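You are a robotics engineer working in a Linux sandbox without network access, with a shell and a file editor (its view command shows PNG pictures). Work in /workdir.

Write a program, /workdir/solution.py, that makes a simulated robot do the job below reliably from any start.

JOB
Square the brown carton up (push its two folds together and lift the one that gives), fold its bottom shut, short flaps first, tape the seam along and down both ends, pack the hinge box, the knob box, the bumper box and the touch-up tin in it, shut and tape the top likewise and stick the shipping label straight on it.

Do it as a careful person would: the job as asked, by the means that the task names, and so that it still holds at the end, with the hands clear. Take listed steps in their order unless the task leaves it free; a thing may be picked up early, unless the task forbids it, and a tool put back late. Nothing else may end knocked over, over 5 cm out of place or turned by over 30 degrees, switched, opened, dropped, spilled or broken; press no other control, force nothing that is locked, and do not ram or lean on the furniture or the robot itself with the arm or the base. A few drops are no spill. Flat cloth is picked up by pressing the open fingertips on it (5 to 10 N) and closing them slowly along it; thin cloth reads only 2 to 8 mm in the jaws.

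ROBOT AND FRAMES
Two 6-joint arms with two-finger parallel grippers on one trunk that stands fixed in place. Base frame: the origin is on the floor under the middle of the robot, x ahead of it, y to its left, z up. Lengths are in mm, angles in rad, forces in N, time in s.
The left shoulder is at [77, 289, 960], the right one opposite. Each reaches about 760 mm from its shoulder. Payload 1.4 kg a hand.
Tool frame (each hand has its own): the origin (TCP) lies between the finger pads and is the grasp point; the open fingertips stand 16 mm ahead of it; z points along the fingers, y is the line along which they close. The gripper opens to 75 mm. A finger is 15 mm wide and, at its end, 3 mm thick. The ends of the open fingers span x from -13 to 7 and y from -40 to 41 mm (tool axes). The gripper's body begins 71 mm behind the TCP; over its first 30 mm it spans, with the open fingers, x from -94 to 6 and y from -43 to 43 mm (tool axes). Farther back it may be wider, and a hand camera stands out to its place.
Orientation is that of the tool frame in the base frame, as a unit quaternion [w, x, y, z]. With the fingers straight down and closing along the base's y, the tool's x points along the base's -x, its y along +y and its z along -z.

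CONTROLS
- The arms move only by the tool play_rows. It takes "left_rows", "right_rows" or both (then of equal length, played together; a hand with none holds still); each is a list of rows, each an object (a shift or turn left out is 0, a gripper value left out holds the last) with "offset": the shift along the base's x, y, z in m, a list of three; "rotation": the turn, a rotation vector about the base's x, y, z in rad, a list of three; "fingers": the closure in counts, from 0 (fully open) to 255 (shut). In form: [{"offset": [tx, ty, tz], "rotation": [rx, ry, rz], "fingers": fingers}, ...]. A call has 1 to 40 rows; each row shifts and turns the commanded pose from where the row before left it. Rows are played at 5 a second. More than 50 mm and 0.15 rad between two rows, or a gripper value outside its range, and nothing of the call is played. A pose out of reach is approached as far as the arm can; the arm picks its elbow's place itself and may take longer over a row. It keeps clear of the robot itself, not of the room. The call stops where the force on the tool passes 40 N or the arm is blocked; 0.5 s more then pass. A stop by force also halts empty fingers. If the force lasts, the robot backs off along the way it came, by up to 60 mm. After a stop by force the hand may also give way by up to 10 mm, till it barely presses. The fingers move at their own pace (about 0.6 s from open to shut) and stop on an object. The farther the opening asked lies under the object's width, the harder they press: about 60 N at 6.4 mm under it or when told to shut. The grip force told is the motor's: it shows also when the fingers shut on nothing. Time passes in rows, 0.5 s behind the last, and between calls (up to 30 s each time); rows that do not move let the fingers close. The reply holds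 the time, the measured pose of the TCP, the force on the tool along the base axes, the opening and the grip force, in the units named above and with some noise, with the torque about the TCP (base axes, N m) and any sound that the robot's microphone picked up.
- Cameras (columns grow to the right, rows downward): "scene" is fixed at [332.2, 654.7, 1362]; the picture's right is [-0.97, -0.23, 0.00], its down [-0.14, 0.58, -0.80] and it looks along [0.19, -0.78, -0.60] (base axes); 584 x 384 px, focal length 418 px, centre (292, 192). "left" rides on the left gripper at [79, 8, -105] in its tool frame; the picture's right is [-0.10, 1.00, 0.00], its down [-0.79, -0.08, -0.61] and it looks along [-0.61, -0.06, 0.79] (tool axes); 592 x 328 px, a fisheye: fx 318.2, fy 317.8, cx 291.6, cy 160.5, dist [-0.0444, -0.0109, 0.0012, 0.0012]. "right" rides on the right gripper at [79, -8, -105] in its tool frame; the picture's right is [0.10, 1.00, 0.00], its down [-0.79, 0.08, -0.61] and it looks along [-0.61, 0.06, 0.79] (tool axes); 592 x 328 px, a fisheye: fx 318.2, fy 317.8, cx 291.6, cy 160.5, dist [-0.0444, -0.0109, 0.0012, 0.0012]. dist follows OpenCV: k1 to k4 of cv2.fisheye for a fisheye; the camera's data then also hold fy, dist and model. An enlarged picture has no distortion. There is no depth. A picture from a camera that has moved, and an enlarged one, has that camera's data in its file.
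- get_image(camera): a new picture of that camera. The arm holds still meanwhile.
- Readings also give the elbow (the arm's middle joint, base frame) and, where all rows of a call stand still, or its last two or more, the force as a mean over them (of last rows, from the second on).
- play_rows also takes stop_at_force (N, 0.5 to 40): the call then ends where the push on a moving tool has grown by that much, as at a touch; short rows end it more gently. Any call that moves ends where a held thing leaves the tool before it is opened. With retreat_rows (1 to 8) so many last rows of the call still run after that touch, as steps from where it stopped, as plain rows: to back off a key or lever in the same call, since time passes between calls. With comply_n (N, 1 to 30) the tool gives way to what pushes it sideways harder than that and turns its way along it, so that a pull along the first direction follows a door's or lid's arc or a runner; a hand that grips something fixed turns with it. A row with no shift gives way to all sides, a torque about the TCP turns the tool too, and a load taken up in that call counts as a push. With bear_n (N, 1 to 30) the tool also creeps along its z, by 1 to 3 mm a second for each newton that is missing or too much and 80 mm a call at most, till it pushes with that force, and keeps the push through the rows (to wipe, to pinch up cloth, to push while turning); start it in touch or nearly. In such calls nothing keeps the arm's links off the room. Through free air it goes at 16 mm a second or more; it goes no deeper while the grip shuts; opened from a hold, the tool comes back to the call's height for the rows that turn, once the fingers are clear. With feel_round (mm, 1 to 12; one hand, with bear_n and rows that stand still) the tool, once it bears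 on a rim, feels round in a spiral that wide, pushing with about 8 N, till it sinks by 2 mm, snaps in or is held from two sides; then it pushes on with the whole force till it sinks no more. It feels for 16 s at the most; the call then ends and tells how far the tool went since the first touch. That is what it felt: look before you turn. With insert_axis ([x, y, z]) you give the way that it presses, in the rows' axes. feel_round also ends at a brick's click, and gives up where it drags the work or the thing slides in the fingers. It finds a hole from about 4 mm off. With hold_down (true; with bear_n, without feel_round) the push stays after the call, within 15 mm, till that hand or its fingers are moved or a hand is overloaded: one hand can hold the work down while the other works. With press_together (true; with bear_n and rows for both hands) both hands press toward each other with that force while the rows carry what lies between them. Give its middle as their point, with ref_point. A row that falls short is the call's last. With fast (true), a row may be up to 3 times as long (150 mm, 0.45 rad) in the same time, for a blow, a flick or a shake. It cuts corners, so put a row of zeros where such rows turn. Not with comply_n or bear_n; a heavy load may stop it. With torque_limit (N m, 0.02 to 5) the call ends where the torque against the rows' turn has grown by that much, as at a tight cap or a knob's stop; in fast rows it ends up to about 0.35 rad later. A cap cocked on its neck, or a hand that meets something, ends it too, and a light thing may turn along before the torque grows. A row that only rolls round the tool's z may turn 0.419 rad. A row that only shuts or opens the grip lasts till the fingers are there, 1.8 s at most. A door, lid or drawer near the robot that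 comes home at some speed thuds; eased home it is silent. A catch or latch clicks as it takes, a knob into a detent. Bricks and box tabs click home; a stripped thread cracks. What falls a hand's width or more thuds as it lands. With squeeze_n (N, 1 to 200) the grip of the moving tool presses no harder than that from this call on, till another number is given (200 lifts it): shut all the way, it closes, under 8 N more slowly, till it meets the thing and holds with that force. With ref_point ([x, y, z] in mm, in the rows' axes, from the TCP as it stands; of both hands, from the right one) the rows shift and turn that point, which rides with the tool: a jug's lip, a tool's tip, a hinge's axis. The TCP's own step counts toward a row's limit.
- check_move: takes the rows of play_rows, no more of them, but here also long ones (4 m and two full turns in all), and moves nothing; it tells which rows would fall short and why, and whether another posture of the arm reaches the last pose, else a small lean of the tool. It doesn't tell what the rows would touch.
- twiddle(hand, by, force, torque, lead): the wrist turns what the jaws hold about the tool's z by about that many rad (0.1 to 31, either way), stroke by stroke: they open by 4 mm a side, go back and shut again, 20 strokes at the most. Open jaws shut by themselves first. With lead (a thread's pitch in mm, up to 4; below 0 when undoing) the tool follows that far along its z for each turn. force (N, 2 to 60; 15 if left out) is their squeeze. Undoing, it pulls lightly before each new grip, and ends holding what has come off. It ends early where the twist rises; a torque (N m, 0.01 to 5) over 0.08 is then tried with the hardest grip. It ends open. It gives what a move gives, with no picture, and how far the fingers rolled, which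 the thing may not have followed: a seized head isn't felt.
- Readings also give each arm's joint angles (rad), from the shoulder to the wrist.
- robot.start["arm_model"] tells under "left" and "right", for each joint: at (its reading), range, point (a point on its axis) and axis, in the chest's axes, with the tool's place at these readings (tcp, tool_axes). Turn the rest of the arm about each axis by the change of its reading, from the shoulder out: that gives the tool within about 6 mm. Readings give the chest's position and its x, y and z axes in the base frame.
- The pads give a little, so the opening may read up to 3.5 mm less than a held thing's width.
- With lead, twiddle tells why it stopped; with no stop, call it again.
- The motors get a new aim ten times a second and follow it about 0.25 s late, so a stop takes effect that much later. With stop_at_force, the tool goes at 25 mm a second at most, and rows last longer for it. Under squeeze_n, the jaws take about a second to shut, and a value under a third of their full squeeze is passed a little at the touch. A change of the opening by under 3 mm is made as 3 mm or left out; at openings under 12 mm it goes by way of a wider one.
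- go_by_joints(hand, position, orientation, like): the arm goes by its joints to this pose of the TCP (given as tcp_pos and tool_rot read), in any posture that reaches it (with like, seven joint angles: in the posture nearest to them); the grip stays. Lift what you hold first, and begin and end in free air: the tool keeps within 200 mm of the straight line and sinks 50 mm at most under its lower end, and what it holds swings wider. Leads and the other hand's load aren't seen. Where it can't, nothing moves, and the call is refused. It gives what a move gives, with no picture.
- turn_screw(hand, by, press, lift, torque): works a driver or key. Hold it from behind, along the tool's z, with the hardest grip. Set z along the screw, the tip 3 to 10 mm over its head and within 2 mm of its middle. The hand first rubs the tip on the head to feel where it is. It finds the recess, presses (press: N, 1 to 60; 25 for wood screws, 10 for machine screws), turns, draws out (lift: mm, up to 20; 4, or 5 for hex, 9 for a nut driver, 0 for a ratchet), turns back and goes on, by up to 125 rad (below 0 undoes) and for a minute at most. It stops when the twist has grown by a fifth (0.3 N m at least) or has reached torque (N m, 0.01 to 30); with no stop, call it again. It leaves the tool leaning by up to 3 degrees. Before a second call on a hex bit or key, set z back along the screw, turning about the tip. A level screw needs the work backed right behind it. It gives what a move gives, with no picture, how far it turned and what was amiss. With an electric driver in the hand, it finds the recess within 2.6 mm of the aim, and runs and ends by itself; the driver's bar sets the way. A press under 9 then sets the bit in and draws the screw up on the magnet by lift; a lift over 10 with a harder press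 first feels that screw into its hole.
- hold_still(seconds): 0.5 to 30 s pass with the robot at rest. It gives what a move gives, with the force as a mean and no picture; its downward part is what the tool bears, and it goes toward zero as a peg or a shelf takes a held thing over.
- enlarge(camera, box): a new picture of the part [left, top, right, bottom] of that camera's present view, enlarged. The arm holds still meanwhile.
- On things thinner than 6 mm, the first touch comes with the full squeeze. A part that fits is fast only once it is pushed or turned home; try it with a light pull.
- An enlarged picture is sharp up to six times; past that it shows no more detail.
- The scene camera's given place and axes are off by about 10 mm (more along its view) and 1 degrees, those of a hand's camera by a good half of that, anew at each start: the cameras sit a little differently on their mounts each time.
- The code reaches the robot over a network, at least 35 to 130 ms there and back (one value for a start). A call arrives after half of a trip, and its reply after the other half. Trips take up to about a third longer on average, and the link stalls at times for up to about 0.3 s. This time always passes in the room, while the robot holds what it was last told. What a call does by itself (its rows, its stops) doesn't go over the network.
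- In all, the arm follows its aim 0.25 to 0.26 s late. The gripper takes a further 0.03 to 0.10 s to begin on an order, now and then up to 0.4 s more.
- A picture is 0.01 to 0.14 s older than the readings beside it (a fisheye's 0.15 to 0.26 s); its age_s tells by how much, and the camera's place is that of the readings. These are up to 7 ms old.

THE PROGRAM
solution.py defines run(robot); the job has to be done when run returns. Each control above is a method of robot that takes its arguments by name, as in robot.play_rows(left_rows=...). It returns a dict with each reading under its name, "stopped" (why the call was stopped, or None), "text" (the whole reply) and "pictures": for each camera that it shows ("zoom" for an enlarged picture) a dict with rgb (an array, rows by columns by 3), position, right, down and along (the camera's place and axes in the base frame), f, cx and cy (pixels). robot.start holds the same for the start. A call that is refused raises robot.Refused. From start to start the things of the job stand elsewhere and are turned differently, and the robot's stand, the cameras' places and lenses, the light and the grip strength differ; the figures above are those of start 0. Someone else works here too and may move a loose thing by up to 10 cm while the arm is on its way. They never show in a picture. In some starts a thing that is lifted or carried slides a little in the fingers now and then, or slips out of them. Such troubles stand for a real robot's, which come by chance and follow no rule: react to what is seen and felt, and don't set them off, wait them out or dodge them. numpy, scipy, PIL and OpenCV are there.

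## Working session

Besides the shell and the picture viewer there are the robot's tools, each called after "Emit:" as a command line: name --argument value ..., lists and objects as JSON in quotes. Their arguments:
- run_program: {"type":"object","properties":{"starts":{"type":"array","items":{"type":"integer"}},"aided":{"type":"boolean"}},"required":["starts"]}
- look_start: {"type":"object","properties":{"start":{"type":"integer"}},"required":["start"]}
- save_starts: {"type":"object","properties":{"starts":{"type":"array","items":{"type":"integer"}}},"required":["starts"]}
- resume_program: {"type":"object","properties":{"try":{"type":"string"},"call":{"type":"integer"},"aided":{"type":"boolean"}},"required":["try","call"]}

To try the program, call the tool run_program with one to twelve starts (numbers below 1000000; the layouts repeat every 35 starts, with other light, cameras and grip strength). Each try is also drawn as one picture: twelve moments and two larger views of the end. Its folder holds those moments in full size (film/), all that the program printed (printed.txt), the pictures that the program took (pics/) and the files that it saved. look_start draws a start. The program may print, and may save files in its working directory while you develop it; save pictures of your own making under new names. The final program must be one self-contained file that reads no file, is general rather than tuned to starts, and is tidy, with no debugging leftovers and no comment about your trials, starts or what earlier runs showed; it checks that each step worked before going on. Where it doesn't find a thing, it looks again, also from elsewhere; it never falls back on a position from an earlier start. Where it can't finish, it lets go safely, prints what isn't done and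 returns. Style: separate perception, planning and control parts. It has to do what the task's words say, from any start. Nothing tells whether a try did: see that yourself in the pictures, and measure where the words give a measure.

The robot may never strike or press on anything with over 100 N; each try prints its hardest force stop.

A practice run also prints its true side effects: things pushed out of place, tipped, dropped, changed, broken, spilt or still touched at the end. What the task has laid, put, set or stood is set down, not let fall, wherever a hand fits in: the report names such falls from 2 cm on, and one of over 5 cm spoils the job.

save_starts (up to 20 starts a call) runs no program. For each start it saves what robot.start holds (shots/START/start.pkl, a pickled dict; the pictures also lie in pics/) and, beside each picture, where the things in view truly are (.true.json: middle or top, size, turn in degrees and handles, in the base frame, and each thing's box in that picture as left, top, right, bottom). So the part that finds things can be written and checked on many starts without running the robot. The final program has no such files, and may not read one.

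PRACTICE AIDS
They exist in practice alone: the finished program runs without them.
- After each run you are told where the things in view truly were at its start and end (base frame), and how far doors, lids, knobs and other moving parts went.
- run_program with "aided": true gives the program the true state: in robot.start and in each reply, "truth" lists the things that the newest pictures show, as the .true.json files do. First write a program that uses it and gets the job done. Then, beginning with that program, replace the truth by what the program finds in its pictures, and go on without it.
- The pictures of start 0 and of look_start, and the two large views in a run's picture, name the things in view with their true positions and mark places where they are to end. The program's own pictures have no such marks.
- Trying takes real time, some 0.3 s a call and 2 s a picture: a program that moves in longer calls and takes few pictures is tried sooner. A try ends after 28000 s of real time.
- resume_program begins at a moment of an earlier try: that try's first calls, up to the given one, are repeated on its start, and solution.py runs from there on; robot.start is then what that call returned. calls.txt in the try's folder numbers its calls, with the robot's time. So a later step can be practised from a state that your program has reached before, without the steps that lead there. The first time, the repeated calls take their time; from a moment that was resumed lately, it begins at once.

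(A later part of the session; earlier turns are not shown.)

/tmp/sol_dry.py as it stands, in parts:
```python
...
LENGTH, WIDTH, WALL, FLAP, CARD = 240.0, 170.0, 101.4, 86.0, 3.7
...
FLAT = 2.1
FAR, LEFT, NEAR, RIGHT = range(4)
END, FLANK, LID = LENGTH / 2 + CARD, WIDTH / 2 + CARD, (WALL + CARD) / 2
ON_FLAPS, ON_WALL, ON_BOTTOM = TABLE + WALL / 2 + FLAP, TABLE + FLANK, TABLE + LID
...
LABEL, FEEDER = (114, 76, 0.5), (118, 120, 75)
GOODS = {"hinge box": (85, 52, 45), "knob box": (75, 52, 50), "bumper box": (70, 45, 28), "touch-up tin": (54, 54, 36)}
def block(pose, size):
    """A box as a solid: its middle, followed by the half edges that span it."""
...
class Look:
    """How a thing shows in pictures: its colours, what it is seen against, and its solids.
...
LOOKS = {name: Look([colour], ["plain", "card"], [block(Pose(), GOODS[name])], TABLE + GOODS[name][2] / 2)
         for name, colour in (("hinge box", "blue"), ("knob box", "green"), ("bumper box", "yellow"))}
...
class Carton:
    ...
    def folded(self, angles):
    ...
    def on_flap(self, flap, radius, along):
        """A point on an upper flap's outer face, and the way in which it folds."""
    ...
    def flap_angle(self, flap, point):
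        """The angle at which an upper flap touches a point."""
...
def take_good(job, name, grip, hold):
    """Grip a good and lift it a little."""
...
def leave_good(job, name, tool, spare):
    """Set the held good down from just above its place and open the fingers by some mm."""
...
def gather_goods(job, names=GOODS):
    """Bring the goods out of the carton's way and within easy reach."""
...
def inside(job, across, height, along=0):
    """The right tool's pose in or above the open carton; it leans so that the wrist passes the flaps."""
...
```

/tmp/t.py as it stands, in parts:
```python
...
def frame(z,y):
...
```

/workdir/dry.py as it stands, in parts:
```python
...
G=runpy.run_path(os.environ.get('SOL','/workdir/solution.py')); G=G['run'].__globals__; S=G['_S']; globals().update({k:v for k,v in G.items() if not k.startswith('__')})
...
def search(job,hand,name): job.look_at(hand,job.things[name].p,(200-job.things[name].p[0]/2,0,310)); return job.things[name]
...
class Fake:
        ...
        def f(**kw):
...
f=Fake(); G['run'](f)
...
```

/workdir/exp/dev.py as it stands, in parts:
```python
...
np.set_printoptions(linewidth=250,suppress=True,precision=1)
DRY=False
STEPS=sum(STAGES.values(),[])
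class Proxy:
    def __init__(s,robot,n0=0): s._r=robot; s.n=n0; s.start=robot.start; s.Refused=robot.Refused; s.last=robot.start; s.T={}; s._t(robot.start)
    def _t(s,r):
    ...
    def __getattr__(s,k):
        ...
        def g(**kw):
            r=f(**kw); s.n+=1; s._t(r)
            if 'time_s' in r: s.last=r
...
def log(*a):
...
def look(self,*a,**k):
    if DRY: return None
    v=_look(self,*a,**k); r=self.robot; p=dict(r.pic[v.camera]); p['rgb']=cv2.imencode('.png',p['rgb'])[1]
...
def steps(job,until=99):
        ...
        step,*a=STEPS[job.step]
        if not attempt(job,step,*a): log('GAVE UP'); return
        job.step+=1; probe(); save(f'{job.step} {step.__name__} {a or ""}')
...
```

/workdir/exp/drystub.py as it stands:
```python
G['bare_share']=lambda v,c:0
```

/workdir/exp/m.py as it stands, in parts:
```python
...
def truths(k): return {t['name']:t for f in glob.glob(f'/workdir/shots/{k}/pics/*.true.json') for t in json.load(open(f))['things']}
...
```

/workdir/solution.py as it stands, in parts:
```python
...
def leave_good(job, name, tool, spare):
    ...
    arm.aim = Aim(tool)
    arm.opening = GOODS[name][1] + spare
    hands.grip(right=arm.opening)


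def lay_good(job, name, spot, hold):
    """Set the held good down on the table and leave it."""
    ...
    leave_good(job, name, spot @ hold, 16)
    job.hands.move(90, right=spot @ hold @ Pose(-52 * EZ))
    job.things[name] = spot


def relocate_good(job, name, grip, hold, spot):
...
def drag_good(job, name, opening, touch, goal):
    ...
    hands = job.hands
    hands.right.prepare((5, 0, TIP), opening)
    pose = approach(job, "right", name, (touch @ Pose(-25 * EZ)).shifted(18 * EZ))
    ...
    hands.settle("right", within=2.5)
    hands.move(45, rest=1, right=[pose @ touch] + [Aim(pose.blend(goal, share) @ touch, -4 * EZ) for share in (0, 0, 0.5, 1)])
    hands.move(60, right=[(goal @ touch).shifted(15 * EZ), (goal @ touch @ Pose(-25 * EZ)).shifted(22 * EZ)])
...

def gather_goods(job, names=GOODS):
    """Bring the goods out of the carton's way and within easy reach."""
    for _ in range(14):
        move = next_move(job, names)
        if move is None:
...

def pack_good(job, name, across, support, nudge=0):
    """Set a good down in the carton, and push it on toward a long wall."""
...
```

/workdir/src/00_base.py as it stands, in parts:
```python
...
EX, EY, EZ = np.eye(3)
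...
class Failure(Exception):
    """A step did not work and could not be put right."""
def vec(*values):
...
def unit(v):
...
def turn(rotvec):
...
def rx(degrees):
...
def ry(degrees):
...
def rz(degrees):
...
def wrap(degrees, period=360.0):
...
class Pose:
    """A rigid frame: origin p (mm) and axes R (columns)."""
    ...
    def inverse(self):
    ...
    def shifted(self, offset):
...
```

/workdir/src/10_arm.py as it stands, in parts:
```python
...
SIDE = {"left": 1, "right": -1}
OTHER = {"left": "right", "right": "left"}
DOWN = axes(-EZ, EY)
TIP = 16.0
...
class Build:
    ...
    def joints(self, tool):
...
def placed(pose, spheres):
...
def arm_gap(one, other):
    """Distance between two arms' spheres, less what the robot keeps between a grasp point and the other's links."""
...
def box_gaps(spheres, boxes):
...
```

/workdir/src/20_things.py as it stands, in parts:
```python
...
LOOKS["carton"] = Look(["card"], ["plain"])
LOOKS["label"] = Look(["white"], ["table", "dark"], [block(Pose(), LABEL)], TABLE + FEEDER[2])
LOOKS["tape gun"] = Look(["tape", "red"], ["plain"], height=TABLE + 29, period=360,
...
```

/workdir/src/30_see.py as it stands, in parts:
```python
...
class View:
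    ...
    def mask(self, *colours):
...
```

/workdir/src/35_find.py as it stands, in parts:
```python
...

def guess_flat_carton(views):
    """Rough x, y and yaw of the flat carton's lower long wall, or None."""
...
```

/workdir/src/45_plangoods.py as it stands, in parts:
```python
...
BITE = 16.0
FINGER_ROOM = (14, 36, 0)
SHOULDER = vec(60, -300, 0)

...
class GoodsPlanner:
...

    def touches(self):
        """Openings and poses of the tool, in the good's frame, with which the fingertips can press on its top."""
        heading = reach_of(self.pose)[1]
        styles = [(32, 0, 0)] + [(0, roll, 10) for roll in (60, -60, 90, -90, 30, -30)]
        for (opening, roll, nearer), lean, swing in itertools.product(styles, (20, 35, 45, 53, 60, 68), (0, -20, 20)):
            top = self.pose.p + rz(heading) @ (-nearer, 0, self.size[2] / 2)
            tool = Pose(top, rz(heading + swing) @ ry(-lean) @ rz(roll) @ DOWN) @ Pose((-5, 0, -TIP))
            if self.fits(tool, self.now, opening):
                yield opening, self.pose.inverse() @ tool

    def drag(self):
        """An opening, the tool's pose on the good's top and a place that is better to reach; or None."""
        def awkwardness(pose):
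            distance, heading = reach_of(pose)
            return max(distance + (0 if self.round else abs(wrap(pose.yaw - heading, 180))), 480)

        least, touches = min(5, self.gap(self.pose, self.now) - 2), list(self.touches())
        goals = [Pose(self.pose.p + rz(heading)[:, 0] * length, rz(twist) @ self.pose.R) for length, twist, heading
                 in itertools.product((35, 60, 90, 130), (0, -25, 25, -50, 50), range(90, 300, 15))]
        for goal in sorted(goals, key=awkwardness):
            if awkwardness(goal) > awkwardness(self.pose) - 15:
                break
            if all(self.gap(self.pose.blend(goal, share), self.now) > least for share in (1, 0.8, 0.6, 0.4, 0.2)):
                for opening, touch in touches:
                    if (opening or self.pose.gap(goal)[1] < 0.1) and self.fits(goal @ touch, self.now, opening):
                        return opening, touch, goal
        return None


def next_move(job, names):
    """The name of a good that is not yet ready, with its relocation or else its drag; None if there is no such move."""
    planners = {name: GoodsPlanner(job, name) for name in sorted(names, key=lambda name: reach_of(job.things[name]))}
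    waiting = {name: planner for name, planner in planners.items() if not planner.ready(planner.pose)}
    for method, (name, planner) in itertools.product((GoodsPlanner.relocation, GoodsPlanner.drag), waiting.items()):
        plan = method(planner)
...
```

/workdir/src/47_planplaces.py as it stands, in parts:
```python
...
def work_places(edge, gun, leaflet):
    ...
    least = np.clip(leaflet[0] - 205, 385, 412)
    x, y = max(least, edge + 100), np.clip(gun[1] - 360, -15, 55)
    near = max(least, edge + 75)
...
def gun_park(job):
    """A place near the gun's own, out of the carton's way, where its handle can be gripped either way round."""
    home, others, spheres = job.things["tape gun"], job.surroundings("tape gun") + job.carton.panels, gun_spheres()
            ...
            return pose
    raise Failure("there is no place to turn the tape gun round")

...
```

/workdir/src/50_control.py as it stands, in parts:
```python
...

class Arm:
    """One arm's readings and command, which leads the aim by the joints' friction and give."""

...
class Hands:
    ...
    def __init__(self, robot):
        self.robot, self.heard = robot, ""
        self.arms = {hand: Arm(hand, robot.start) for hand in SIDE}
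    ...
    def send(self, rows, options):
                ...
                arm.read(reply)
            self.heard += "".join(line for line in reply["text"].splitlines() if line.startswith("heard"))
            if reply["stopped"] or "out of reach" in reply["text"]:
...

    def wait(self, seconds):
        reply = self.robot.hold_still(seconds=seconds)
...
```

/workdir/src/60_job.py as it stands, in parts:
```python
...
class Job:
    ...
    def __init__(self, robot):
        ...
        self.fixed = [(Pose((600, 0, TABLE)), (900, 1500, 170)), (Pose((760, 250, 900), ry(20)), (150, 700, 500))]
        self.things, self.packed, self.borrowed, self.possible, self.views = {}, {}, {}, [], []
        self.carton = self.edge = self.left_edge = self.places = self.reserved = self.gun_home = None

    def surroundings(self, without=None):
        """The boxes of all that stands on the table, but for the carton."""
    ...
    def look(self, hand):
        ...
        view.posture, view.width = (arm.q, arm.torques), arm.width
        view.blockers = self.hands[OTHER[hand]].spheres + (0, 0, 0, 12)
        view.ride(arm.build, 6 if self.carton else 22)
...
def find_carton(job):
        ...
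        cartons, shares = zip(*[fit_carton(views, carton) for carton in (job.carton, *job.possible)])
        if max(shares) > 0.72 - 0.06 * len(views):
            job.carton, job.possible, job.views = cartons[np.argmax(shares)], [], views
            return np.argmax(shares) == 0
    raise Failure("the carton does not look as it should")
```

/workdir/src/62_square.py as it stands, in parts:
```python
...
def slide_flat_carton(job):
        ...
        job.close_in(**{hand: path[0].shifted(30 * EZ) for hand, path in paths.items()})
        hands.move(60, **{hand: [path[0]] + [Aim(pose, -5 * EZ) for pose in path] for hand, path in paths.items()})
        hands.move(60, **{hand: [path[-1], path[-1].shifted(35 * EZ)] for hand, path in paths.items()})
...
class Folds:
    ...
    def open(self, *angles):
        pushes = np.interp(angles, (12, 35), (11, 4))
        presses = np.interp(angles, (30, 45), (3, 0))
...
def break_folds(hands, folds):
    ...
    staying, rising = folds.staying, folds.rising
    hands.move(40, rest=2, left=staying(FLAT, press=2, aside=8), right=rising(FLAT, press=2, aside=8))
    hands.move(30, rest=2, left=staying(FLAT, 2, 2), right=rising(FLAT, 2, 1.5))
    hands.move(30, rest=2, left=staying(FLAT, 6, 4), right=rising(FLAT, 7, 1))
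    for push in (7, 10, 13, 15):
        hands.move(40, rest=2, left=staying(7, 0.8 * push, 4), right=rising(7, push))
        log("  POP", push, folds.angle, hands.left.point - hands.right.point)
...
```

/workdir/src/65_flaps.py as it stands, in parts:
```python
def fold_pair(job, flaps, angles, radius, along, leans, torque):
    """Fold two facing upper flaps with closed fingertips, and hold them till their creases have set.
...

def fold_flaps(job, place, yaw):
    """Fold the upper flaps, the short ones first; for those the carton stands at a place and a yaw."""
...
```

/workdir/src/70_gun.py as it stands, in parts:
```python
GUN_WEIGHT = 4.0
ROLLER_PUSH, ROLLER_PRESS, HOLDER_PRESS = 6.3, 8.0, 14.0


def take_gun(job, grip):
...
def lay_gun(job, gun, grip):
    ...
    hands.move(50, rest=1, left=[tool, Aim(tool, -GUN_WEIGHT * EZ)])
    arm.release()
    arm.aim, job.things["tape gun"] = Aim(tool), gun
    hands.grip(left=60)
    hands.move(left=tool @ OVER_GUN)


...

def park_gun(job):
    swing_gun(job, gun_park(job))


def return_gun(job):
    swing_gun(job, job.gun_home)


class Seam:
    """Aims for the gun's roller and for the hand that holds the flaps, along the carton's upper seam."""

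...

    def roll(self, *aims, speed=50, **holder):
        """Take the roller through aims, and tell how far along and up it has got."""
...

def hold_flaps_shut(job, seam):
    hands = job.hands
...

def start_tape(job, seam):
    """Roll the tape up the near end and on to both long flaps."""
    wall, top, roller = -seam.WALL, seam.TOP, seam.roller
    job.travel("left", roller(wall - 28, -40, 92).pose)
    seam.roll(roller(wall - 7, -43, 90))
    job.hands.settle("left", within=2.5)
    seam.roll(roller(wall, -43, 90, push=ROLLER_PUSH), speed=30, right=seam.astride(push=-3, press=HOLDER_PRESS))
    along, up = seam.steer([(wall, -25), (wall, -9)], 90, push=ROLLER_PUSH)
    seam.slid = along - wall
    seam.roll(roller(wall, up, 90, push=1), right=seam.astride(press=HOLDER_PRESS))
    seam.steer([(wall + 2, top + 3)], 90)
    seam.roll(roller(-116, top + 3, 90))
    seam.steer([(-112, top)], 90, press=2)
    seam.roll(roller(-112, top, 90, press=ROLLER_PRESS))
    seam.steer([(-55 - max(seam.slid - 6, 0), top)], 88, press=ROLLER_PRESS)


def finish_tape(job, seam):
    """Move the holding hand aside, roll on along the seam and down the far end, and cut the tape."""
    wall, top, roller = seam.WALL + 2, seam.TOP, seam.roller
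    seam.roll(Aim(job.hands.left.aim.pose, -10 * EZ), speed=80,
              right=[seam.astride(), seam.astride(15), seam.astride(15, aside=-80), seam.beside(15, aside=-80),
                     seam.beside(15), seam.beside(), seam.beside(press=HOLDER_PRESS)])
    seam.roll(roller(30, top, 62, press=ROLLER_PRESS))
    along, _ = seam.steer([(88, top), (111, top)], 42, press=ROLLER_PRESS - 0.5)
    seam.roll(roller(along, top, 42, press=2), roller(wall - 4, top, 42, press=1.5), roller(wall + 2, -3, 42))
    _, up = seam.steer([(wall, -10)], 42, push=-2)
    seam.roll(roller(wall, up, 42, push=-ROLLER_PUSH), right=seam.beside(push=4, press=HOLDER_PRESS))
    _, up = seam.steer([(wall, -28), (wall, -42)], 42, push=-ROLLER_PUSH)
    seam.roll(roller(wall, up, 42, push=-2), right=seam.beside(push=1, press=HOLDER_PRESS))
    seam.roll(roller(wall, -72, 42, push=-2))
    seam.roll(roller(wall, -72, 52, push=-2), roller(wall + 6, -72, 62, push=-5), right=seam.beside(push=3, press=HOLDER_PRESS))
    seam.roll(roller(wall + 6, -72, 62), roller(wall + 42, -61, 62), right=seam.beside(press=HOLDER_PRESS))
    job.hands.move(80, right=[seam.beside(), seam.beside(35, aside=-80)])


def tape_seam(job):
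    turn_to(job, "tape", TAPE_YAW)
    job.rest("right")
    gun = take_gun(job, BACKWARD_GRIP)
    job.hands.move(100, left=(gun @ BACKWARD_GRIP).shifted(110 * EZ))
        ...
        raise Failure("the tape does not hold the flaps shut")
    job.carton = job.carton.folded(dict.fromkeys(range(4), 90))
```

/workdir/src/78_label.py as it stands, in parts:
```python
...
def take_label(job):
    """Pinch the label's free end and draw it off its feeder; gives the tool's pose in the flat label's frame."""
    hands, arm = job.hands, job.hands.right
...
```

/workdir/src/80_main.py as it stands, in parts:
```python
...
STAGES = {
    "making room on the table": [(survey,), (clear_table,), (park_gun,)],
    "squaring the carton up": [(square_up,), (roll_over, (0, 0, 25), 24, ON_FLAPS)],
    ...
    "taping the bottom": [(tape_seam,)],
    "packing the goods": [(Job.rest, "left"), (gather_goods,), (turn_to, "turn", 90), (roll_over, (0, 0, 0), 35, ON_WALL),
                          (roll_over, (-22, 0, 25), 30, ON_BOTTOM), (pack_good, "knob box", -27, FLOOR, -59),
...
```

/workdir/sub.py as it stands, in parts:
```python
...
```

```bash
cd /workdir && cat > /tmp/e.py <<'E'
from sub import *
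# sounds
sub('50','''self.robot, self.heard = robot, ""''','''self.robot, self.sounds = robot, ""''',
'''            self.heard += "".join(''','''            self.sounds += "".join(''',
'''    def wait(self, seconds):''','''    def listen(self):
        """What has been heard since this was last asked."""
        sounds, self.sounds = self.sounds, ""
        return sounds

    def wait(self, seconds):''',
'''class Arm:
''','''def drawn(path, press, drag):
    """Aims that press a fingertip down and draw it along some poses against a drag (N)."""
    ways = np.diff([pose.p for pose in path[:1] + path], axis=0)
    return [Aim(pose, drag * way / (np.linalg.norm(way) + 2) - press * EZ) for pose, way in zip(path, ways)]


class Arm:
''')
# tape
cut('70','    def roll(self, *aims','def hold_flaps_shut','''    def place_of(self, tool):
        """How far along and up the roller is at a pose of the tool."""
        return (self.top.inverse()(tool(self.hands.left.contact)) - self.slid * EX)[::2]

    @property
    def aimed(self):
        return self.place_of(self.hands.left.aim.pose)

    @property
    def reached(self):
        return self.place_of(self.hands.left.pose)

    def roll(self, *aims, speed=50, **holder):
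        self.hands.move(speed, rest=1, left=list(aims), **holder)
        log("  R", self.top.inverse()(aims[-1].pose(self.hands.left.contact)) - self.slid * EX, self.top.inverse()(self.hands.left.point) - self.slid * EX, self.top.R.T @ self.hands.left.push, [round(a.command.gap(a.reading)[0]) for a in self.hands.arms.values()])

    def creep(self, way, goal, slope, push=0, press=0):
        """Lead the roller on in one way till it is at a goal or past it; taken back, the sticking joints would jump."""
        for _ in range(8):
            lack = (goal - self.reached) @ way
            if lack < 3:
                return
            self.roll(self.roller(*self.aimed + way * max(0.5 * lack, 3.5), slope, push, press))
        raise Failure("the tape gun's roller is stuck")


''')
cut('70','def start_tape','def tape_seam','''def start_tape(job, seam):
    """Stick the tape to the near end, and roll it up and on to both long flaps."""
    wall, top, roller = -seam.WALL, seam.TOP, seam.roller
    job.travel("left", roller(wall - 28, -40, 92).pose)
    seam.roll(roller(wall - 7, -43, 90))
    job.hands.settle("left", within=2.5)
    job.hands.listen()
    for more in (0, 1.3, 2.6):
        seam.roll(roller(wall + more, -43, 90, push=ROLLER_PUSH + more), speed=30,
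                  right=seam.astride(push=-3 - more, press=HOLDER_PRESS))
        if "rip" in job.hands.sounds:
            break
    seam.creep(UPWARD, -12, 90, push=ROLLER_PUSH)
    if "rip" not in job.hands.listen() or seam.reached[0] > wall + 22:
        raise Failure("the tape has not taken on the carton's end")
    seam.slid = seam.reached[0] - wall
    seam.roll(roller(wall, seam.aimed[1], 90, push=1), right=seam.astride(press=HOLDER_PRESS))
    seam.roll(roller(wall + 2, top, 90))
    seam.creep(UPWARD, top + 3, 90)
    seam.roll(roller(-118, seam.aimed[1] + 3, 90))
    seam.roll(roller(-113, top, 90, press=2))
    seam.creep(ONWARD, -112, 90, press=2)
    seam.roll(roller(*seam.aimed, 90, press=ROLLER_PRESS))
    halt = -54 - max(seam.slid - 6, 0)
    seam.roll(roller(halt, top, 88, press=ROLLER_PRESS))
    seam.creep(ONWARD, halt - 3, 88, press=ROLLER_PRESS)


def finish_tape(job, seam):
    """Move the holding hand aside, roll along the seam and down the far end, and cut; tells whether the strip is whole."""
    wall, top, roller = seam.WALL + 2, seam.TOP, seam.roller
    seam.roll(Aim(job.hands.left.aim.pose, -10 * EZ), speed=80,
              right=[seam.astride(), seam.astride(15), seam.astride(15, aside=-80), seam.beside(15, aside=-80),
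                     seam.beside(15), seam.beside(), seam.beside(press=HOLDER_PRESS)])
    seam.roll(roller(30, top, 62, press=ROLLER_PRESS), roller(88, top, 42, press=ROLLER_PRESS - 0.5))
    seam.roll(roller(111, top, 42, press=ROLLER_PRESS - 0.5))
    seam.creep(ONWARD, 111, 42, press=ROLLER_PRESS - 0.5)
    on_top = job.hands.listen()
    seam.roll(roller(*seam.aimed, 42, press=2), roller(wall - 4, top, 42, press=1.5), roller(wall + 2, -2, 42))
    seam.creep(-UPWARD, -1, 42)
    seam.roll(roller(wall, seam.aimed[1] - 2, 42, push=-2))
    seam.creep(-UPWARD, -9, 42, push=-2)
    seam.roll(roller(*seam.aimed, 42, push=-ROLLER_PUSH), right=seam.beside(push=4, press=HOLDER_PRESS))
    seam.creep(-UPWARD, -43, 42, push=-ROLLER_PUSH)
    on_wall = job.hands.listen().partition("snap")[0]
    seam.roll(roller(*seam.aimed, 42, push=-2), right=seam.beside(push=1, press=HOLDER_PRESS))
    seam.roll(roller(wall, -72, 42, push=-2))
    seam.roll(roller(wall, -72, 52, push=-2), roller(wall + 6, -72, 62, push=-5), right=seam.beside(push=3, press=HOLDER_PRESS))
    seam.roll(roller(wall + 6, -72, 62), roller(wall + 42, -61, 62), right=seam.beside(press=HOLDER_PRESS))
    job.hands.move(80, right=[seam.beside(), seam.beside(35, aside=-80)])
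    return "rip" in on_top and "snap" not in on_top and "rip" in on_wall


''')
sub('70','''    finish_tape(job, seam)
''','''    whole = finish_tape(job, seam)
''','''    job.carton = job.carton.folded(dict.fromkeys(range(4), 90))
''','''    job.carton = job.carton.folded(dict.fromkeys(range(4), 90))
    if not whole:
        raise Failure("the strip of tape is not whole")
''','''HOLDER_PRESS = 6.3, 8.0, 14.0
''','''HOLDER_PRESS = 6.3, 8.0, 14.0
ONWARD, UPWARD = np.eye(2)
''','''def park_gun(job):
    swing_gun(job, gun_park(job))
''','''def park_gun(job):
    place = gun_park(job)
    if place is None:
        slide_flat_carton(job)
        job.rest("right")
        place = gun_park(job)
    if place is None:
        raise Failure("there is no place to turn the tape gun round")
    swing_gun(job, place)
''')
sub('47','''    raise Failure("there is no place to turn the tape gun round")''','''    return None''',
'where its handle can be gripped either way round."""','where its handle can be gripped either way round; or None."""',
'np.clip(gun[1] - 360, -15, 55)','np.clip(gun[1] - 360 - 0.4 * max(0, edge - 290), -15, 55)')
# drags
cut('45','    def touches(self):','def next_move','''    def touches(self):
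        """Openings and poses of the tool, in the good's frame, with which the fingertips can press on its top."""
        heading = reach_of(self.pose)[1]
        styles = [(32, 0, 0)] + [(0, roll, nearer) for nearer in (10, 17, 26) for roll in (60, -60, 90, -90, 30, -30)]
        for (opening, roll, nearer), lean, swing in itertools.product(styles, (20, 35, 44), (0, -20, 20)):
            top = self.pose.p + rz(heading) @ (-nearer, 0, self.size[2] / 2)
            tool = Pose(top, rz(heading + swing) @ ry(-lean) @ rz(roll) @ DOWN) @ Pose((-5, 0, -TIP))
            rim = (np.divide(self.size, 2) - np.abs(self.pose.inverse()(top)))[:2].min()
            if rim > 9 and self.fits(tool, self.now, opening):
                yield opening, self.pose.inverse() @ tool

    def awkwardness(self, pose):
        """How hard the good is to get at in a place, in mm of reach."""
        distance, heading = reach_of(pose)
        askew = 0 if self.round else abs(wrap(pose.yaw - heading, 180))
        return max(distance + askew, 480) + 60 * (not any(self.grips(pose, self.now))) + 20 * (not self.ready(pose))

    def drag(self):
        """An opening, the tool's pose on the good's top and a place that is better to reach; or None."""
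        least, touches = min(5, self.gap(self.pose, self.now) - 2), list(self.touches())
        goals = [Pose(self.pose.p + rz(heading)[:, 0] * length, rz(twist) @ self.pose.R) for length, twist, heading
                 in itertools.product((35, 60, 90, 130), (0, -25, 25, -50, 50), range(90, 300, 15))]
        goals = [goal for goal in goals
                 if all(self.gap(self.pose.blend(goal, share), self.now) > least for share in (1, 0.8, 0.6, 0.4, 0.2))]
        for goal in sorted(goals, key=self.awkwardness):
            if self.awkwardness(goal) > self.awkwardness(self.pose) - 15:
                break
            for opening, touch in touches:
                if (opening or self.pose.gap(goal)[1] < 0.1) and self.fits(goal @ touch, self.now, opening):
                    return opening, touch, goal
        return None


''')
sub('75','''[pose @ touch] + [Aim(pose.blend(goal, share) @ touch, -4 * EZ) for share in (0, 0, 0.5, 1)])''',
'''[pose @ touch] + drawn([pose.blend(goal, share) @ touch for share in (0, 0.2, 0.6, 1)], 4, 2.4))''',
'''    arm.release()
    arm.aim = Aim(tool)
    arm.opening = GOODS[name][1] + spare
    hands.grip(right=arm.opening)
''','''    arm.opening = GOODS[name][1] + spare
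    hands.grip(right=arm.opening)
    arm.release()
    arm.aim = Aim(tool)
''','''    job.hands.move(90, right=spot @ hold @ Pose(-52 * EZ))
    job.things[name] = spot
''','''    job.things[name] = spot
    job.hands.move(90, right=spot @ hold @ Pose(-52 * EZ))
''')
cut('75','def pack_good',None,'''def stow_good(job, name, across, support, nudge):
    """Set a good down in the carton, and push it on toward a long wall."""
    hands, size, planner = job.hands, GOODS[name], GoodsPlanner(job, name)
    grips = next(planner.grips(planner.pose, planner.now), None)
    if grips is None:
        raise Failure(f"there is no room to grip the {name}")
    take_good(job, name, *grips)
    seat, rim = support + size[2] - BITE, ON_BOTTOM + WALL / 2 + FLAP
    entry = np.clip(across, -15, 15)
    job.travel("right", inside(job, entry, rim + 22 + size[2] - BITE))
    hands.move(110, right=[inside(job, entry, height) for height in (910, 860)])
    hands.settle("right", within=2)
    hands.move(80, right=inside(job, across, max(seat + 20, 815)))
    leave_good(job, name, inside(job, across, seat), 7)
    job.packed.append(name)
    above = seat + BITE + 12
    hands.move(70, right=inside(job, across, above))
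    if nudge:
        side, low = np.sign(nudge), max(seat, 763)
        behind = across - side * (size[1] / 2 + 15)
        hands.move(70, right=[Aim(inside(job, behind, above), fingers=0)] * 2 + [inside(job, behind, low)])
        hands.settle("right", within=2.5)
        hands.move(40, rest=1, right=inside(job, nudge - side * (size[1] / 2 + 4.5), low))
        hands.move(70, right=inside(job, 12 * side, low + 15))
    hands.move(140, right=[inside(job, 0, height) for height in (850, 910, rim + 30)])


def pack_good(job, name, across, support, nudge=0):
    """Put a good into the carton, at a distance from its middle line and on a support at some height."""
    if name not in job.packed:
        turn_to(job, "pack", PACK_YAW, 1.5)
        job.rest("left")
        gather_goods(job, [name])
        stow_good(job, name, across, support, nudge)
    if not shows_inside(job.look_at("right", job.carton.pose.p, (0, -20, 330)), LOOKS[name], job.carton):
        raise Failure(f"the {name} is not to be seen in the carton")


''')
sub('35','''def guess_flat_carton''','''def shows_inside(view, look, carton):
    """Whether a thing's colours show within the open carton's walls."""
    rays = view.rays(np.argwhere(view.mask(*look.colours))[:, ::-1]) @ view.pose.R.T
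    log("  IN", look.colours, (ray_gaps(view.pose.p, rays, [block(carton.pose, (LENGTH, WIDTH, WALL))]) < 0).sum())
    return (ray_gaps(view.pose.p, rays, [block(carton.pose, (LENGTH, WIDTH, WALL))]) < 0).sum() > 120


def guess_flat_carton''')
sub('60','''self.things, self.packed, self.borrowed, self.possible, self.views = {}, {}, {}, [], []''','''self.things, self.borrowed, self.packed, self.possible = {}, {}, [], []''',
'''        if max(shares) > 0.72 - 0.06 * len(views):
            job.carton, job.possible, job.views = cartons[np.argmax(shares)], [], views
            return np.argmax(shares) == 0
''','''        best = np.argmax(shares) if max(shares) > shares[0] + 0.06 else 0
        if shares[best] > 0.72 - 0.06 * len(views):
            job.carton, job.possible = cartons[best], []
            return best == 0
''')
# squaring
sub('62','''[path[0]] + [Aim(pose, -5 * EZ) for pose in path]''','''path[:1] + drawn(path, 5, 2.7)''',
'''np.interp(angles, (12, 35), (11, 4))''','''np.interp(angles, (18, 25, 35), (14, 10, 4))''',
'''    hands.move(40, rest=2, left=staying(FLAT, press=2, aside=8), right=rising(FLAT, press=2, aside=8))
''','''    hands.move(25, rest=1, left=staying(FLAT, aside=8, up=4), right=rising(FLAT, aside=8, up=4))
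    hands.move(8, rest=2, left=staying(FLAT, press=2, aside=8), right=rising(FLAT, press=2, aside=8))
''','''    for push in (7, 10, 13, 15):
        hands.move(40, rest=2,''','''    for push in (7, 16):
        hands.move(30, rest=2,''')
# flaps
cut('65','def fold_pair','def fold_flaps','''def fold_pair(job, flaps, stages, leans, along, torque):
    """Fold two facing upper flaps with closed fingertips, and hold them till their creases have set.

    Each hand has its flap, its stages (the flap's angle, the fingertip's distance from the crease and an added press)
    and the tool's axes, in the carton's frame, at some angles. The hands' pushes are balanced, since the carton is light.
    """
    hands, carton = job.hands, job.carton
    cartons = [carton.folded({flap: max(stages[hand][index][0], carton.upper[flap]) for hand, flap in flaps.items()})
               for index in range(len(stages["left"]))]
    paths, pushes = {hand: [] for hand in flaps}, {hand: [] for hand in flaps}
    for hand, flap in flaps.items():
        lean = Slerp(list(leans[hand]), Rotation.from_matrix(list(leans[hand].values())))
        for angle, radius, press in stages[hand]:
            point, way = carton.folded({flap: angle}).on_flap(flap, radius, SIDE[hand] * along)
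            R = lean(np.clip(angle, min(leans[hand]), max(leans[hand]))).as_matrix()
            paths[hand].append(hands[hand].touching(point, carton.pose.R @ R @ DOWN))
            pushes[hand].append(way * 1000 * torque / radius * np.clip((angle - carton.upper[flap]) / 20, 0, 1) - press * EZ)
    for pair in zip(*pushes.values()):
        weaker, stronger = sorted(pair, key=lambda push: np.hypot(*push[:2]))
        weaker[:2] = -stronger[:2]
    paths, last = job.leaned(paths, cartons), stages["left"][-1][0]
    job.close_in(**{hand: path[0] for hand, path in paths.items()})
    job.possible = [carton.folded(dict.fromkeys(flaps.values(), 0.6 * last))]
    job.possible += [carton.folded({flap: 0.6 * last}) for flap in flaps.values()]
    hands.settle(*SIDE, within=3)
    hands.move(90, **{hand: list(map(Aim, path, pushes[hand])) for hand, path in paths.items()})
    hands.wait(8)
    reached = {flap: carton.flap_angle(flap, hands[hand].point) for hand, flap in flaps.items()}
    log("  FOLD", reached)
    arcs = {hand: {angle: pose for (angle, *_), pose in zip(stages[hand], path) if angle > 0.28 * last}
            for hand, path in paths.items()}
    hands.move(110, **{hand: list(arc.values())[::-1] for hand, arc in arcs.items()})
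    job.carton = carton.folded({flap: 0.6 * min(angle, last) for flap, angle in reached.items()})
    find_carton(job)


def fold_short_flaps(job):
    """Press the short flaps so far in that they stay level."""
    leans = {}
    for hand, side in SIDE.items():
        job.hands[hand].prepare((-1, 0, TIP), 0)
        leans[hand] = {angle: rz(-90) @ rx(-side * tilt) @ ry(pitch)
                       for angle, tilt, pitch in ((0, 55, -15), (90, 20, 0), (135, 2, 8))}
    arc = [(angle, 54, 0) for angle in (-20, 0, 20, 45, 70, 95, 120, 140, 157)]
    fold_pair(job, {"left": LEFT, "right": RIGHT}, dict.fromkeys(SIDE, arc), leans, 33, 0.2)


def crease_long_flaps(job):
    """Lay the long flaps down in turn, while the other hand steadies the carton; they spring back to stand half shut."""
    for hand in SIDE:
        job.hands[hand].prepare((3, 0, TIP), 0)
    leans = {"left": {0: rx(-50), 90: rx(-35)}, "right": {0: rx(30) @ ry(-38), 90: rx(25) @ ry(-25)}}
    first = "right" if job.carton.upper[FAR] > job.carton.upper[NEAR] + 20 else "left"
    arc = [(angle, 68, 0) for angle in (-15, 0, 15, 30, 50, 70, 92)]
    stages = {first: arc + [(92, 68, 5)] * 6 + arc[-1:], OTHER[first]: [(-35, 30, 0)] + [(0, 28, 0)] * 6 + arc}
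    fold_pair(job, {"left": NEAR, "right": FAR}, stages, leans, 0, 0.48)


''')
# label
cut('78','PINCH = ',None,'''PINCH = Pose((-50, 0, 0), ry(22) @ rx(90) @ ry(-90) @ DOWN) @ Pose((0, 0, -8))
LABEL_PLACE = Pose((0, -42, LID + CARD))


def take_label(job):
    """Pinch the label's free end and draw it off its feeder; gives the tool's pose in the flat label's frame."""
    hands, arm = job.hands, job.hands.right
    label, goal = search(job, "right", "label"), job.carton.pose @ LABEL_PLACE
    arm.prepare((0, 0, 8), 30)

    def paths(numbers):
        pinch = Pose(PINCH(arm.contact), turn(numbers[0] * EZ) @ PINCH.R) @ Pose(-arm.contact)
        return {"right": [label @ pinch, label @ pinch.shifted((-28, 0, 0)), label @ pinch.shifted((-75, 0, 40)),
                          goal @ pinch.shifted((10, 0, 30)), goal @ pinch.shifted((-60, 0, 30))]}

    pinch = label.inverse() @ job.tuned(paths, [job.carton] * 5, 1)["right"][0]
    approach(job, "right", "label", pinch.shifted((-50, 0, 45)))
    hands.move(80, right=label @ pinch.shifted((-28, 0, 0)))
    hands.settle("right")
    for back in (0, 6, 12):
        tool = label @ pinch.shifted(-back * EX)
        hands.move(50, right=tool)
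        hands.settle("right")
        hands.grip(right=0)
        log("  PINCH", arm.width)
        if arm.width < 2:
            break
        hands.grip(right=arm.opening)
    else:
        raise Failure("the fingers catch the label's feeder")
    hands.move(30, rest=2, right=tool.shifted(label.R @ (-28, 0, 5)))
    hands.move(40, right=tool.shifted(label.R @ (-80, 0, 45)))
    hands.move(80, right=tool.shifted(label.R @ (-80, 0, 150)))
    if refine([job.look("right")], LOOKS["label"], label)[0]:
        raise Failure("the label is still on its feeder")
    arm.hold(pinch.inverse(), np.array([(-10, 0, -35, 55)]), 0)
    job.borrowed["right"] = "label", label, pinch


def lay_label(job):
    """Lay the held label along the shut top, hanging end first, and press it on."""
    hands, pinch, goal = job.hands, job.borrowed["right"][2], job.carton.pose @ LABEL_PLACE
    hands.right.contact = vec(0, 0, 8)
    hands.left.prepare((3, 0, TIP), 0)

    def held(along, up):
        return goal @ pinch.shifted((along, 0, up - CARD))

    def finger(along, up=0, press=0):
        return Aim(goal @ hands.left.touching((along, 0, up - CARD), rz(-70) @ ry(-30) @ DOWN), -press * EZ)

    job.close_in(right=held(26, 130))
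    hands.settle("right")
    hands.move(40, rest=2, right=[held(26, 62), held(11, 40), held(2, 16), held(0, 9)])
    hands.right.release()
    job.labelled = True
    job.travel("left", finger(30, 30).pose)
    hands.move(40, rest=2, left=[finger(30), finger(30, press=8)])
    hands.grip(right=10)
    hands.move(40, right=held(-33, 16))
    hands.move(right=held(-73, 60))
    job.rest("right")
    for last, along in ((30, -5), (-5, -42)):
        hands.move(50, rest=2, left=[finger(last), finger(last, 14), finger(along, 14), finger(along), finger(along, press=8)])
    hands.move(60, left=[finger(-42), finger(-42, 40)])


def stick_label(job):
    job.rest("left")
    if not job.labelled and not job.hands.right.held:
        take_label(job)
    if not job.labelled:
        lay_label(job)
    goal = job.carton.pose @ LABEL_PLACE
    views = [job.look_at("left", goal.p, (-60, 60, 300))]
    label = refine(views, LOOKS["label"], goal)[0]
    carton = fit_carton(views, job.carton)[0]
    log("  LABEL", label and ((carton.pose.inverse() @ label).p, label.yaw - carton.pose.yaw))
    if label is None or abs(wrap(label.yaw - carton.pose.yaw, 90)) > 10:
        raise Failure("the label does not lie straight on the carton")


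''')
sub('78','''off its feeder; gives the tool's pose in the flat label's frame."""''','''off its feeder."""''')
sub('60','''self.reserved = self.gun_home = None
''','''self.reserved = self.gun_home = None
        self.labelled = False
''')
sub('20','''Look(["white"], ["table", "dark"]''','''Look(["white"], ["table", "dark", "card", "tape"]''')
sub('exp/dev.py','''            r=f(**kw); s.n+=1;''','''            assert s.n-s.n0<CAP[0],'too many calls'
            r=f(**kw); s.n+=1;''','''s._r=robot; s.n=n0;''','''s._r=robot; s.n=s.n0=n0;''','DRY=False','DRY=False; CAP=[1100]',
'''log('GAVE UP'); return''','''log('GAVE UP'); let_go(job); return''')
E
python3 /tmp/e.py 2>&1 || (cd /workdir && PYTHONPATH=. python3 /tmp/e.py)
cat >> exp/drystub.py <<'E'
G['shows_inside']=lambda *a:True
G['refine']=lambda views,look,pose:(None if look is LOOKS['label'] and S['job'].hands.right.aim.pose.p[2]>pose.p[2]+120 and not S['job'].labelled else pose,1)
Hands.listen=lambda s:'rip'
E
sed -i 's/^                if kw.get(.squeeze_n.)==200 and h==.left./                if h=="right" and a.opening==30 and a.width<1 and a.aim.fingers is None: r[h+"_width"]=0\n&/' dry.py; ./mk all
```

```text
8 done 22 rows 3703 calls 425 cpu 45 12 roll_over: HITl tape  0.53
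```

```bash
cd /workdir && cat > /tmp/e.py <<'E'
from sub import *
sub('60','''view.blockers = self.hands[OTHER[hand]].spheres + (0, 0, 0, 12)''','''view.blockers = np.vstack([self.hands[OTHER[hand]].spheres + (0, 0, 0, 12),
                                   *(placed(arm.pose, spheres) for spheres in arm.held)])''')
E
PYTHONPATH=. python3 /tmp/e.py; ./dryall 4 14 17 20 22 28 3 26; cat /tmp/dryall.txt; for k in 4 14 17 20 22; do echo $k; grep MOVE /tmp/dry$k/log.txt | sed 's/  */ /g' | cut -c1-90; done
```

```text
FAIL there is no room to grip the hinge box 3 ['pack_good', 'stow_good'] FAIL there is no room to grip the hinge box 3 ['pack_good', 'stow_good'] FAIL there is no room to grip the hinge box 3 ['pack_good', 'stow_good'] 4 done 14 rows 2712 calls 307 cpu 41  
14 done 22 rows 3923 calls 522 cpu 49  
FAIL there is no room to grip the touch-up tin 3 ['pack_good', 'stow_good'] FAIL there is no room to grip the touch-up tin 3 ['pack_good', 'stow_good'] FAIL there is no room to grip the touch-up tin 3 ['pack_good', 'stow_good'] 20 done 15 rows 2903 calls 334 cpu 45  
17 done 22 rows 4013 calls 467 cpu 58 12 roll_over: HITl tape  -0.56 | 18 fold_flap: EASE -0.07 
FAIL there is no room to grip the bumper box 3 ['pack_good', 'stow_good'] FAIL there is no room to grip the bumper box 3 ['pack_good', 'stow_good'] FAIL there is no room to grip the bumper box 3 ['pack_good', 'stow_good'] 22 done 13 rows 2539 calls 283 cpu 43  
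28 done 22 rows 3799 calls 490 cpu 65 18 fold_flap: EASE -0.07 
3 done 22 rows 3873 calls 462 cpu 61  
26 done 22 rows 3927 calls 468 cpu 57  
4
 MOVE touch-up tin relocation [ 426. -254. 758.] 24 [ 267. -396. 758.] 90
 MOVE bumper box relocation [569. -33. 754.] 172 [ 395. -332. 754.] 90
14
 MOVE knob box relocation [ 442. -261. 765.] 44 [ 367. -540. 765.] 0
 MOVE bumper box relocation [ 561. -321. 754.] -11 [ 367. -460. 754.] 0
 MOVE hinge box relocation [ 575. -438. 762.] -21 [ 463. -476. 762.] 0
 MOVE touch-up tin drag [714. -90. 758.] -74 [ 588.4 -123.6 758. ] -74
 MOVE touch-up tin relocation [ 588.4 -123.6 758. ] -74 [ 367. -380. 758.] 0
17
 MOVE hinge box relocation [ 476. -197. 762.] -139 [ 317. -428. 762.] 90
 MOVE bumper box drag [702. -87. 754.] -73 [572. -87. 754.] -73
 MOVE bumper box relocation [572. -87. 754.] -73 [ 461. -380. 754.] 90
20
 MOVE hinge box relocation [ 393. -162. 762.] 168 [ 267. -428. 762.] 90
 MOVE bumper box drag [603. -41. 754.] 100 [ 511.1 -132.9 754. ] 150
 MOVE bumper box relocation [ 511.1 -132.9 754. ] 150 [ 267. -332. 754.] 90
22
 MOVE hinge box relocation [ 423. -132. 762.] 36 [ 367. -380. 762.] 0
 MOVE knob box relocation [522. -55. 765.] 100 [ 367. -300. 765.] 0
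```

```bash
cd /workdir && cat > /tmp/a.py <<'E'
exec(open('/workdir/exp/m.py').read())
for k in range(35):
    T=truths(k); out=[]
    for n in GOODS:
        p=Pose(T[n]['centre'],rz(T[n]['yaw'])); d,h=reach_of(p)
        if d>600: out.append(f"{n[:5]} ({p.p[0]:.0f},{p.p[1]:.0f}) d{d:.0f} L{np.hypot(p.p[0]-60,p.p[1]-300):.0f} skew{wrap(p.yaw-h,180):.0f}")
    if out: print(k,' | '.join(out))
E
python3 /tmp/a.py; cat exp/dg.py | head -20; python3 exp/dg.py 068_start17 068_start22 | cut -c1-220 | head -20
```

```text
4 hinge (661,69) d705 L644 skew48
5 touch (665,-100) d637 L725 skew1
14 touch (714,-90) d687 L761 skew88
17 bumpe (702,-87) d676 L750 skew89
20 bumpe (603,-41) d602 L641 skew74 | touch (603,62) d653 L593 skew-63
21 hinge (595,6) d616 L610 skew-28
22 bumpe (737,-73) d714 L773 skew-36
31 bumpe (631,-40) d627 L665 skew85
exec(open('exp/m.py').read())
import os,re
np.set_printoptions(precision=0)
for run in sys.argv[1:]:
    L=open(f'runs/{run}/log.txt').read().split('\n'); last=None
    for i,l in enumerate(L):
        if 'MOVE' in l and 'drag' in l:
            j=next(k for k in range(i,len(L)) if 'GOT' in L[k]); rows=[x for x in L[i:j] if x.startswith('#') and re.search(r'768\. ?\] err',x)]
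            n=int(rows[0].split()[0][1:]); job,T=loadjob(run,n); R=job.hands.right.aim.pose.R
            s=f"lean {np.degrees(np.arccos(-R[2,2])):.0f} down-in-tool {np.round(-R[2]*100)} w {job.hands.right.width:.0f} fell {job.hands.right.point[2]<755}"
            if 1: print(run,n,s,L[j])
            last=s
068_start17 496 lean 53 down-in-tool [80. -0. 60.] w 31 fell True   GOT [702.7 -84.1 754. ] -73
068_start17 509 lean 53 down-in-tool [80.  0. 60.] w 31 fell True   GOT [701.4 -83.3 754. ] -73
068_start17 522 lean 53 down-in-tool [80.  0. 60.] w 32 fell True   GOT [699.3 -82.3 754. ] -73
068_start17 535 lean 53 down-in-tool [80.  0. 60.] w 32 fell True   GOT [698.6 -82.2 754. ] -74
068_start17 548 lean 53 down-in-tool [80. -0. 60.] w 32 fell True   GOT [697.5 -81.4 754. ] -74
068_start17 561 lean 53 down-in-tool [80. -0. 60.] w 32 fell True   GOT [697.2 -81.6 754. ] -73
068_start17 573 lean 53 down-in-tool [80. -0. 60.] w 32 fell True   GOT [696.7 -81.3 754. ] -72
068_start17 585 lean 53 down-in-tool [80. -0. 60.] w 32 fell True   GOT [696.3 -81.5 754. ] -73
068_start17 598 lean 53 down-in-tool [80.  0. 60.] w 32 fell True   GOT [696.9 -81.5 754. ] -73
068_start17 609 lean 53 down-in-tool [80.  0. 60.] w 32 fell True   GOT [696.3 -81.6 754. ] -73
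068_start17 622 lean 53 down-in-tool [80. -0. 60.] w 32 fell True   GOT [695.8 -81.7 754. ] -74
068_start17 635 lean 53 down-in-tool [80. -0. 60.] w 32 fell True   GOT [696.1 -81.8 754. ] -74
068_start17 648 lean 53 down-in-tool [80.  0. 60.] w 32 fell True   GOT [696.  -81.4 754. ] -74
068_start17 661 lean 53 down-in-tool [80.  0. 60.] w 33 fell True   GOT [696.1 -81.3 754. ] -73
068_start17 684 lean 53 down-in-tool [80.  0. 60.] w 32 fell True   GOT [696.2 -81.  754. ] -73
068_start17 697 lean 53 down-in-tool [80.  0. 60.] w 31 fell True   GOT [695.7 -80.5 754. ] -74
068_start17 709 lean 53 down-in-tool [80. -0. 60.] w 33 fell True   GOT [696.1 -80.2 754. ] -73
068_start17 721 lean 53 down-in-tool [80. -0. 60.] w 32 fell True   GOT [695.1 -80.5 754. ] -73
068_start17 734 lean 53 down-in-tool [80.  0. 60.] w 32 fell True   GOT [695.5 -80.3 754. ] -73
068_start17 746 lean 53 down-in-tool [80.  0. 60.] w 32 fell True   GOT [695.2 -80.7 754. ] -74
```

```bash
cd /workdir && cat > /tmp/e.py <<'E'
from sub import *
cut('45','    def touches(self):','    def awkwardness','''    def inset(self, point):
        """How far within the good's outline a point of its own frame lies, seen from above."""
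        return (np.divide(self.size[:2], 2) - (np.hypot(*point[:2]) if self.round else np.abs(point[:2]))).min()

    def touches(self):
        """Openings and poses of the tool, in the good's frame, with which the fingertips can press on its top."""
        heading = reach_of(self.pose)[1] - self.pose.yaw
        corner = -np.sign(rz(heading)[:2, 0]) * (np.divide(self.size[:2], 2) - 10)
        points = sorted((corner * shares for shares in itertools.product((0, 0.35, 0.7, 1), repeat=2)), key=np.linalg.norm)
        styles = [(32, 0, points[0])] + [(0, roll, point) for point in points[1:] for roll in (60, -60, 90, -90, 30, -30)]
        for (opening, roll, point), lean, swing in itertools.product(styles, (20, 35, 44), (0, -20, 20)):
            touch = Pose((*point, self.size[2] / 2), rz(heading + swing) @ ry(-lean) @ rz(roll) @ DOWN) @ Pose(-PAD)
            if self.inset(point) > 9 and self.fits(self.pose @ touch, self.now, opening):
                yield opening, touch

''')
sub('45','''            for opening, touch in touches:
                if (opening or self.pose.gap(goal)[1] < 0.1) and self.fits(goal @ touch, self.now, opening):
''','''            tilt = 0.5 * self.size[2] * unit(self.pose.inverse()(goal.p))
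            for opening, touch in touches:
                steady = self.inset(0.8 * touch(PAD) + tilt) > 2 and (opening or self.pose.gap(goal)[1] < 0.1)
                if steady and self.fits(goal @ touch, self.now, opening):
''','''FINGER_ROOM = (14, 36, 0)
''','''FINGER_ROOM, PAD = (14, 36, 0), vec(5, 0, TIP)
''')
sub('75','prepare((5, 0, TIP), opening)','prepare(PAD, opening)')
E
PYTHONPATH=. python3 /tmp/e.py
cat > exp/h1.py <<'E'
def why(job,name):
    P=GoodsPlanner(job,name); T=list(P.touches()); arm=P.arm; heading=reach_of(P.pose)[1]
    print(job.step,name,'ready',P.ready(P.pose),'touches',len(T),'drag',(lambda d:d and (d[2].p.round(),d[1](PAD).round()))(P.drag()),'reloc',bool(P.relocation()))
    if not T:
      for roll,swing in itertools.product((90,-90,0),(0,20)):
        tool=Pose(P.pose.p+rz(heading)@(-15,0,P.size[2]/2),rz(heading+swing)@ry(-44)@rz(roll)@DOWN)@Pose(-PAD); arm.prepare((0,0,40),0)
        q,m=arm.build.joints(tool); sp=arm.spheres_at(q); sp=sp[np.linalg.norm(sp[:,:3]-tool(arm.contact),axis=1)>22]
        print('   ',roll,swing,'m %.2f'%m,'arm %.0f'%arm_gap(sp,P.left),'carton %.0f'%box_gaps(sp,job.carton.panels).min(),'leaf %.0f'%box_gaps(sp,job.fixed[:1]).min(),'oth %.0f'%box_gaps(sp,P.others[1:]).min())
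def main(robot,job,H):
    steps(job,1); name=max(GOODS,key=lambda n:reach_of(job.things[n])); why(job,name)
    steps(job,3); slide_flat_carton(job); job.rest('left'); why(job,name)
    steps(job,8); why(job,name)
E
NODRY=1 ./mk h1; (./dry.py 4 & ./dry.py 20 > /tmp/o20; wait; cat /tmp/o20; ./dry.py 22) 2>&1 | cut -c1-200
```

```text
1 hinge box ready False touches 71 drag (array([609.,  39., 762.]), array([ 0.,  6., 22.])) reloc False
3 hinge box ready False touches 71 drag (array([596., -44., 762.]), array([ 0.,  6., 22.])) reloc False
8 hinge box ready False touches 0 drag None reloc False
    90 0 m 0.14 arm 390 carton -29 leaf 84 oth 54
    90 20 m 0.21 arm 410 carton -34 leaf 85 oth 47
    -90 0 m 0.14 arm 437 carton -21 leaf 79 oth 26
    -90 20 m -0.07 arm 461 carton -7 leaf 83 oth 10
    0 0 m -0.09 arm 420 carton -17 leaf 89 oth 86
    0 20 m -0.14 arm 435 carton -7 leaf 96 oth 66
4 done 8 rows 1578 calls 188 cpu 28 
1 touch-up tin ready False touches 239 drag (array([586.,  32., 758.]), array([ 0.,  0., 18.])) reloc True
3 touch-up tin ready False touches 239 drag (array([586.,  32., 758.]), array([ 0.,  0., 18.])) reloc True
8 touch-up tin ready False touches 0 drag None reloc False
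    90 0 m 0.49 arm 375 carton -28 leaf 126 oth 56
    90 20 m 0.25 arm 397 carton -33 leaf 127 oth 48
    -90 0 m 0.49 arm 404 carton -18 leaf 120 oth 31
    -90 20 m 0.27 arm 428 carton -9 leaf 112 oth 30
    0 0 m 0.27 arm 400 carton -34 leaf 121 oth 54
    0 20 m 0.21 arm 415 carton -30 leaf 121 oth 51
20 done 8 rows 1474 calls 168 cpu 25 
1 bumper box ready False touches 7 drag (array([647., -73., 754.]), array([-18.,  -9.,  14.])) reloc False
3 bumper box ready False touches 7 drag (array([611., -39., 754.]), array([-18.,  -9.,  14.])) reloc False
8 bumper box ready False touches 7 drag (array([ 685., -103.,  754.]), array([-18.,  -9.,  14.])) reloc False
22 done 8 rows 1587 calls 190 cpu 32 
```

```bash
cd /workdir && cat > /tmp/e.py <<'E'
from sub import *
sub('80','''(clear_table,), (park_gun,)],''','''(clear_table,), (park_gun,), (slide_flat_carton,), (gather_goods,)],''',
'''[(Job.rest, "left"), (gather_goods,), (turn_to''','''[(gather_goods,), (turn_to''')
sub('75','''    for _ in range(14):
        move = next_move''','''    job.rest("left")
    for _ in range(14):
        move = next_move''','''        job.rest("left")
        gather_goods(job, [name])''','''        gather_goods(job, [name])''')
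E
PYTHONPATH=. python3 /tmp/e.py; ./dryall 4 20 22 5 21 31; cat /tmp/dryall.txt; for k in 4 20 22 5 21 31; do echo $k $(grep MOVE /tmp/dry$k/log.txt | sed 's/  */ /g; s/ MOVE//; s/relocation.*//; s/ 7[56].\. *//g' | cut -c1-90); done
```

```text
4 done 23 rows 4050 calls 494 cpu 60  
20 done 23 rows 4031 calls 471 cpu 63  
5 done 23 rows 3961 calls 471 cpu 55  
FAIL there is no free way for the right arm 6 ['pack_good', 'stow_good', 'travel', 'travel'] 22 done 23 rows 4446 calls 545 cpu 61  
31 done 23 rows 4122 calls 521 cpu 46  
21 done 23 rows 4180 calls 515 cpu 52 22 stick_lab: EASE 0.1 TIGHTr 0.02 
4 touch-up tin bumper box hinge box drag [661. 69.] 80 [596. -43.6] 80 hinge box
20 hinge box touch-up tin bumper box drag [603. -41.] 100 [ 569.4 -166.6] 50 bumper box drag [ 569.4 -166.6] 50 [ 477.4 -258.5] 25
22 hinge box knob box bumper box drag [737. -73.] -17 [611.4 -39.4] -17 bumper box drag [611.4 -39.4] -17 [611.4 -99.4] 8 bumper box drag [611.4 -99.4] 8 [ 485.9 -133.] 8 bumper box
5 bumper box touch-up tin drag [ 665. -100.] 19 [ 607. -115.5] 19 touch-up tin
21 bumper box knob box hinge box touch-up tin
31 knob box hinge box touch-up tin bumper box drag [631. -40.] 109 [ 566. -152.6] 59 bumper box
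```

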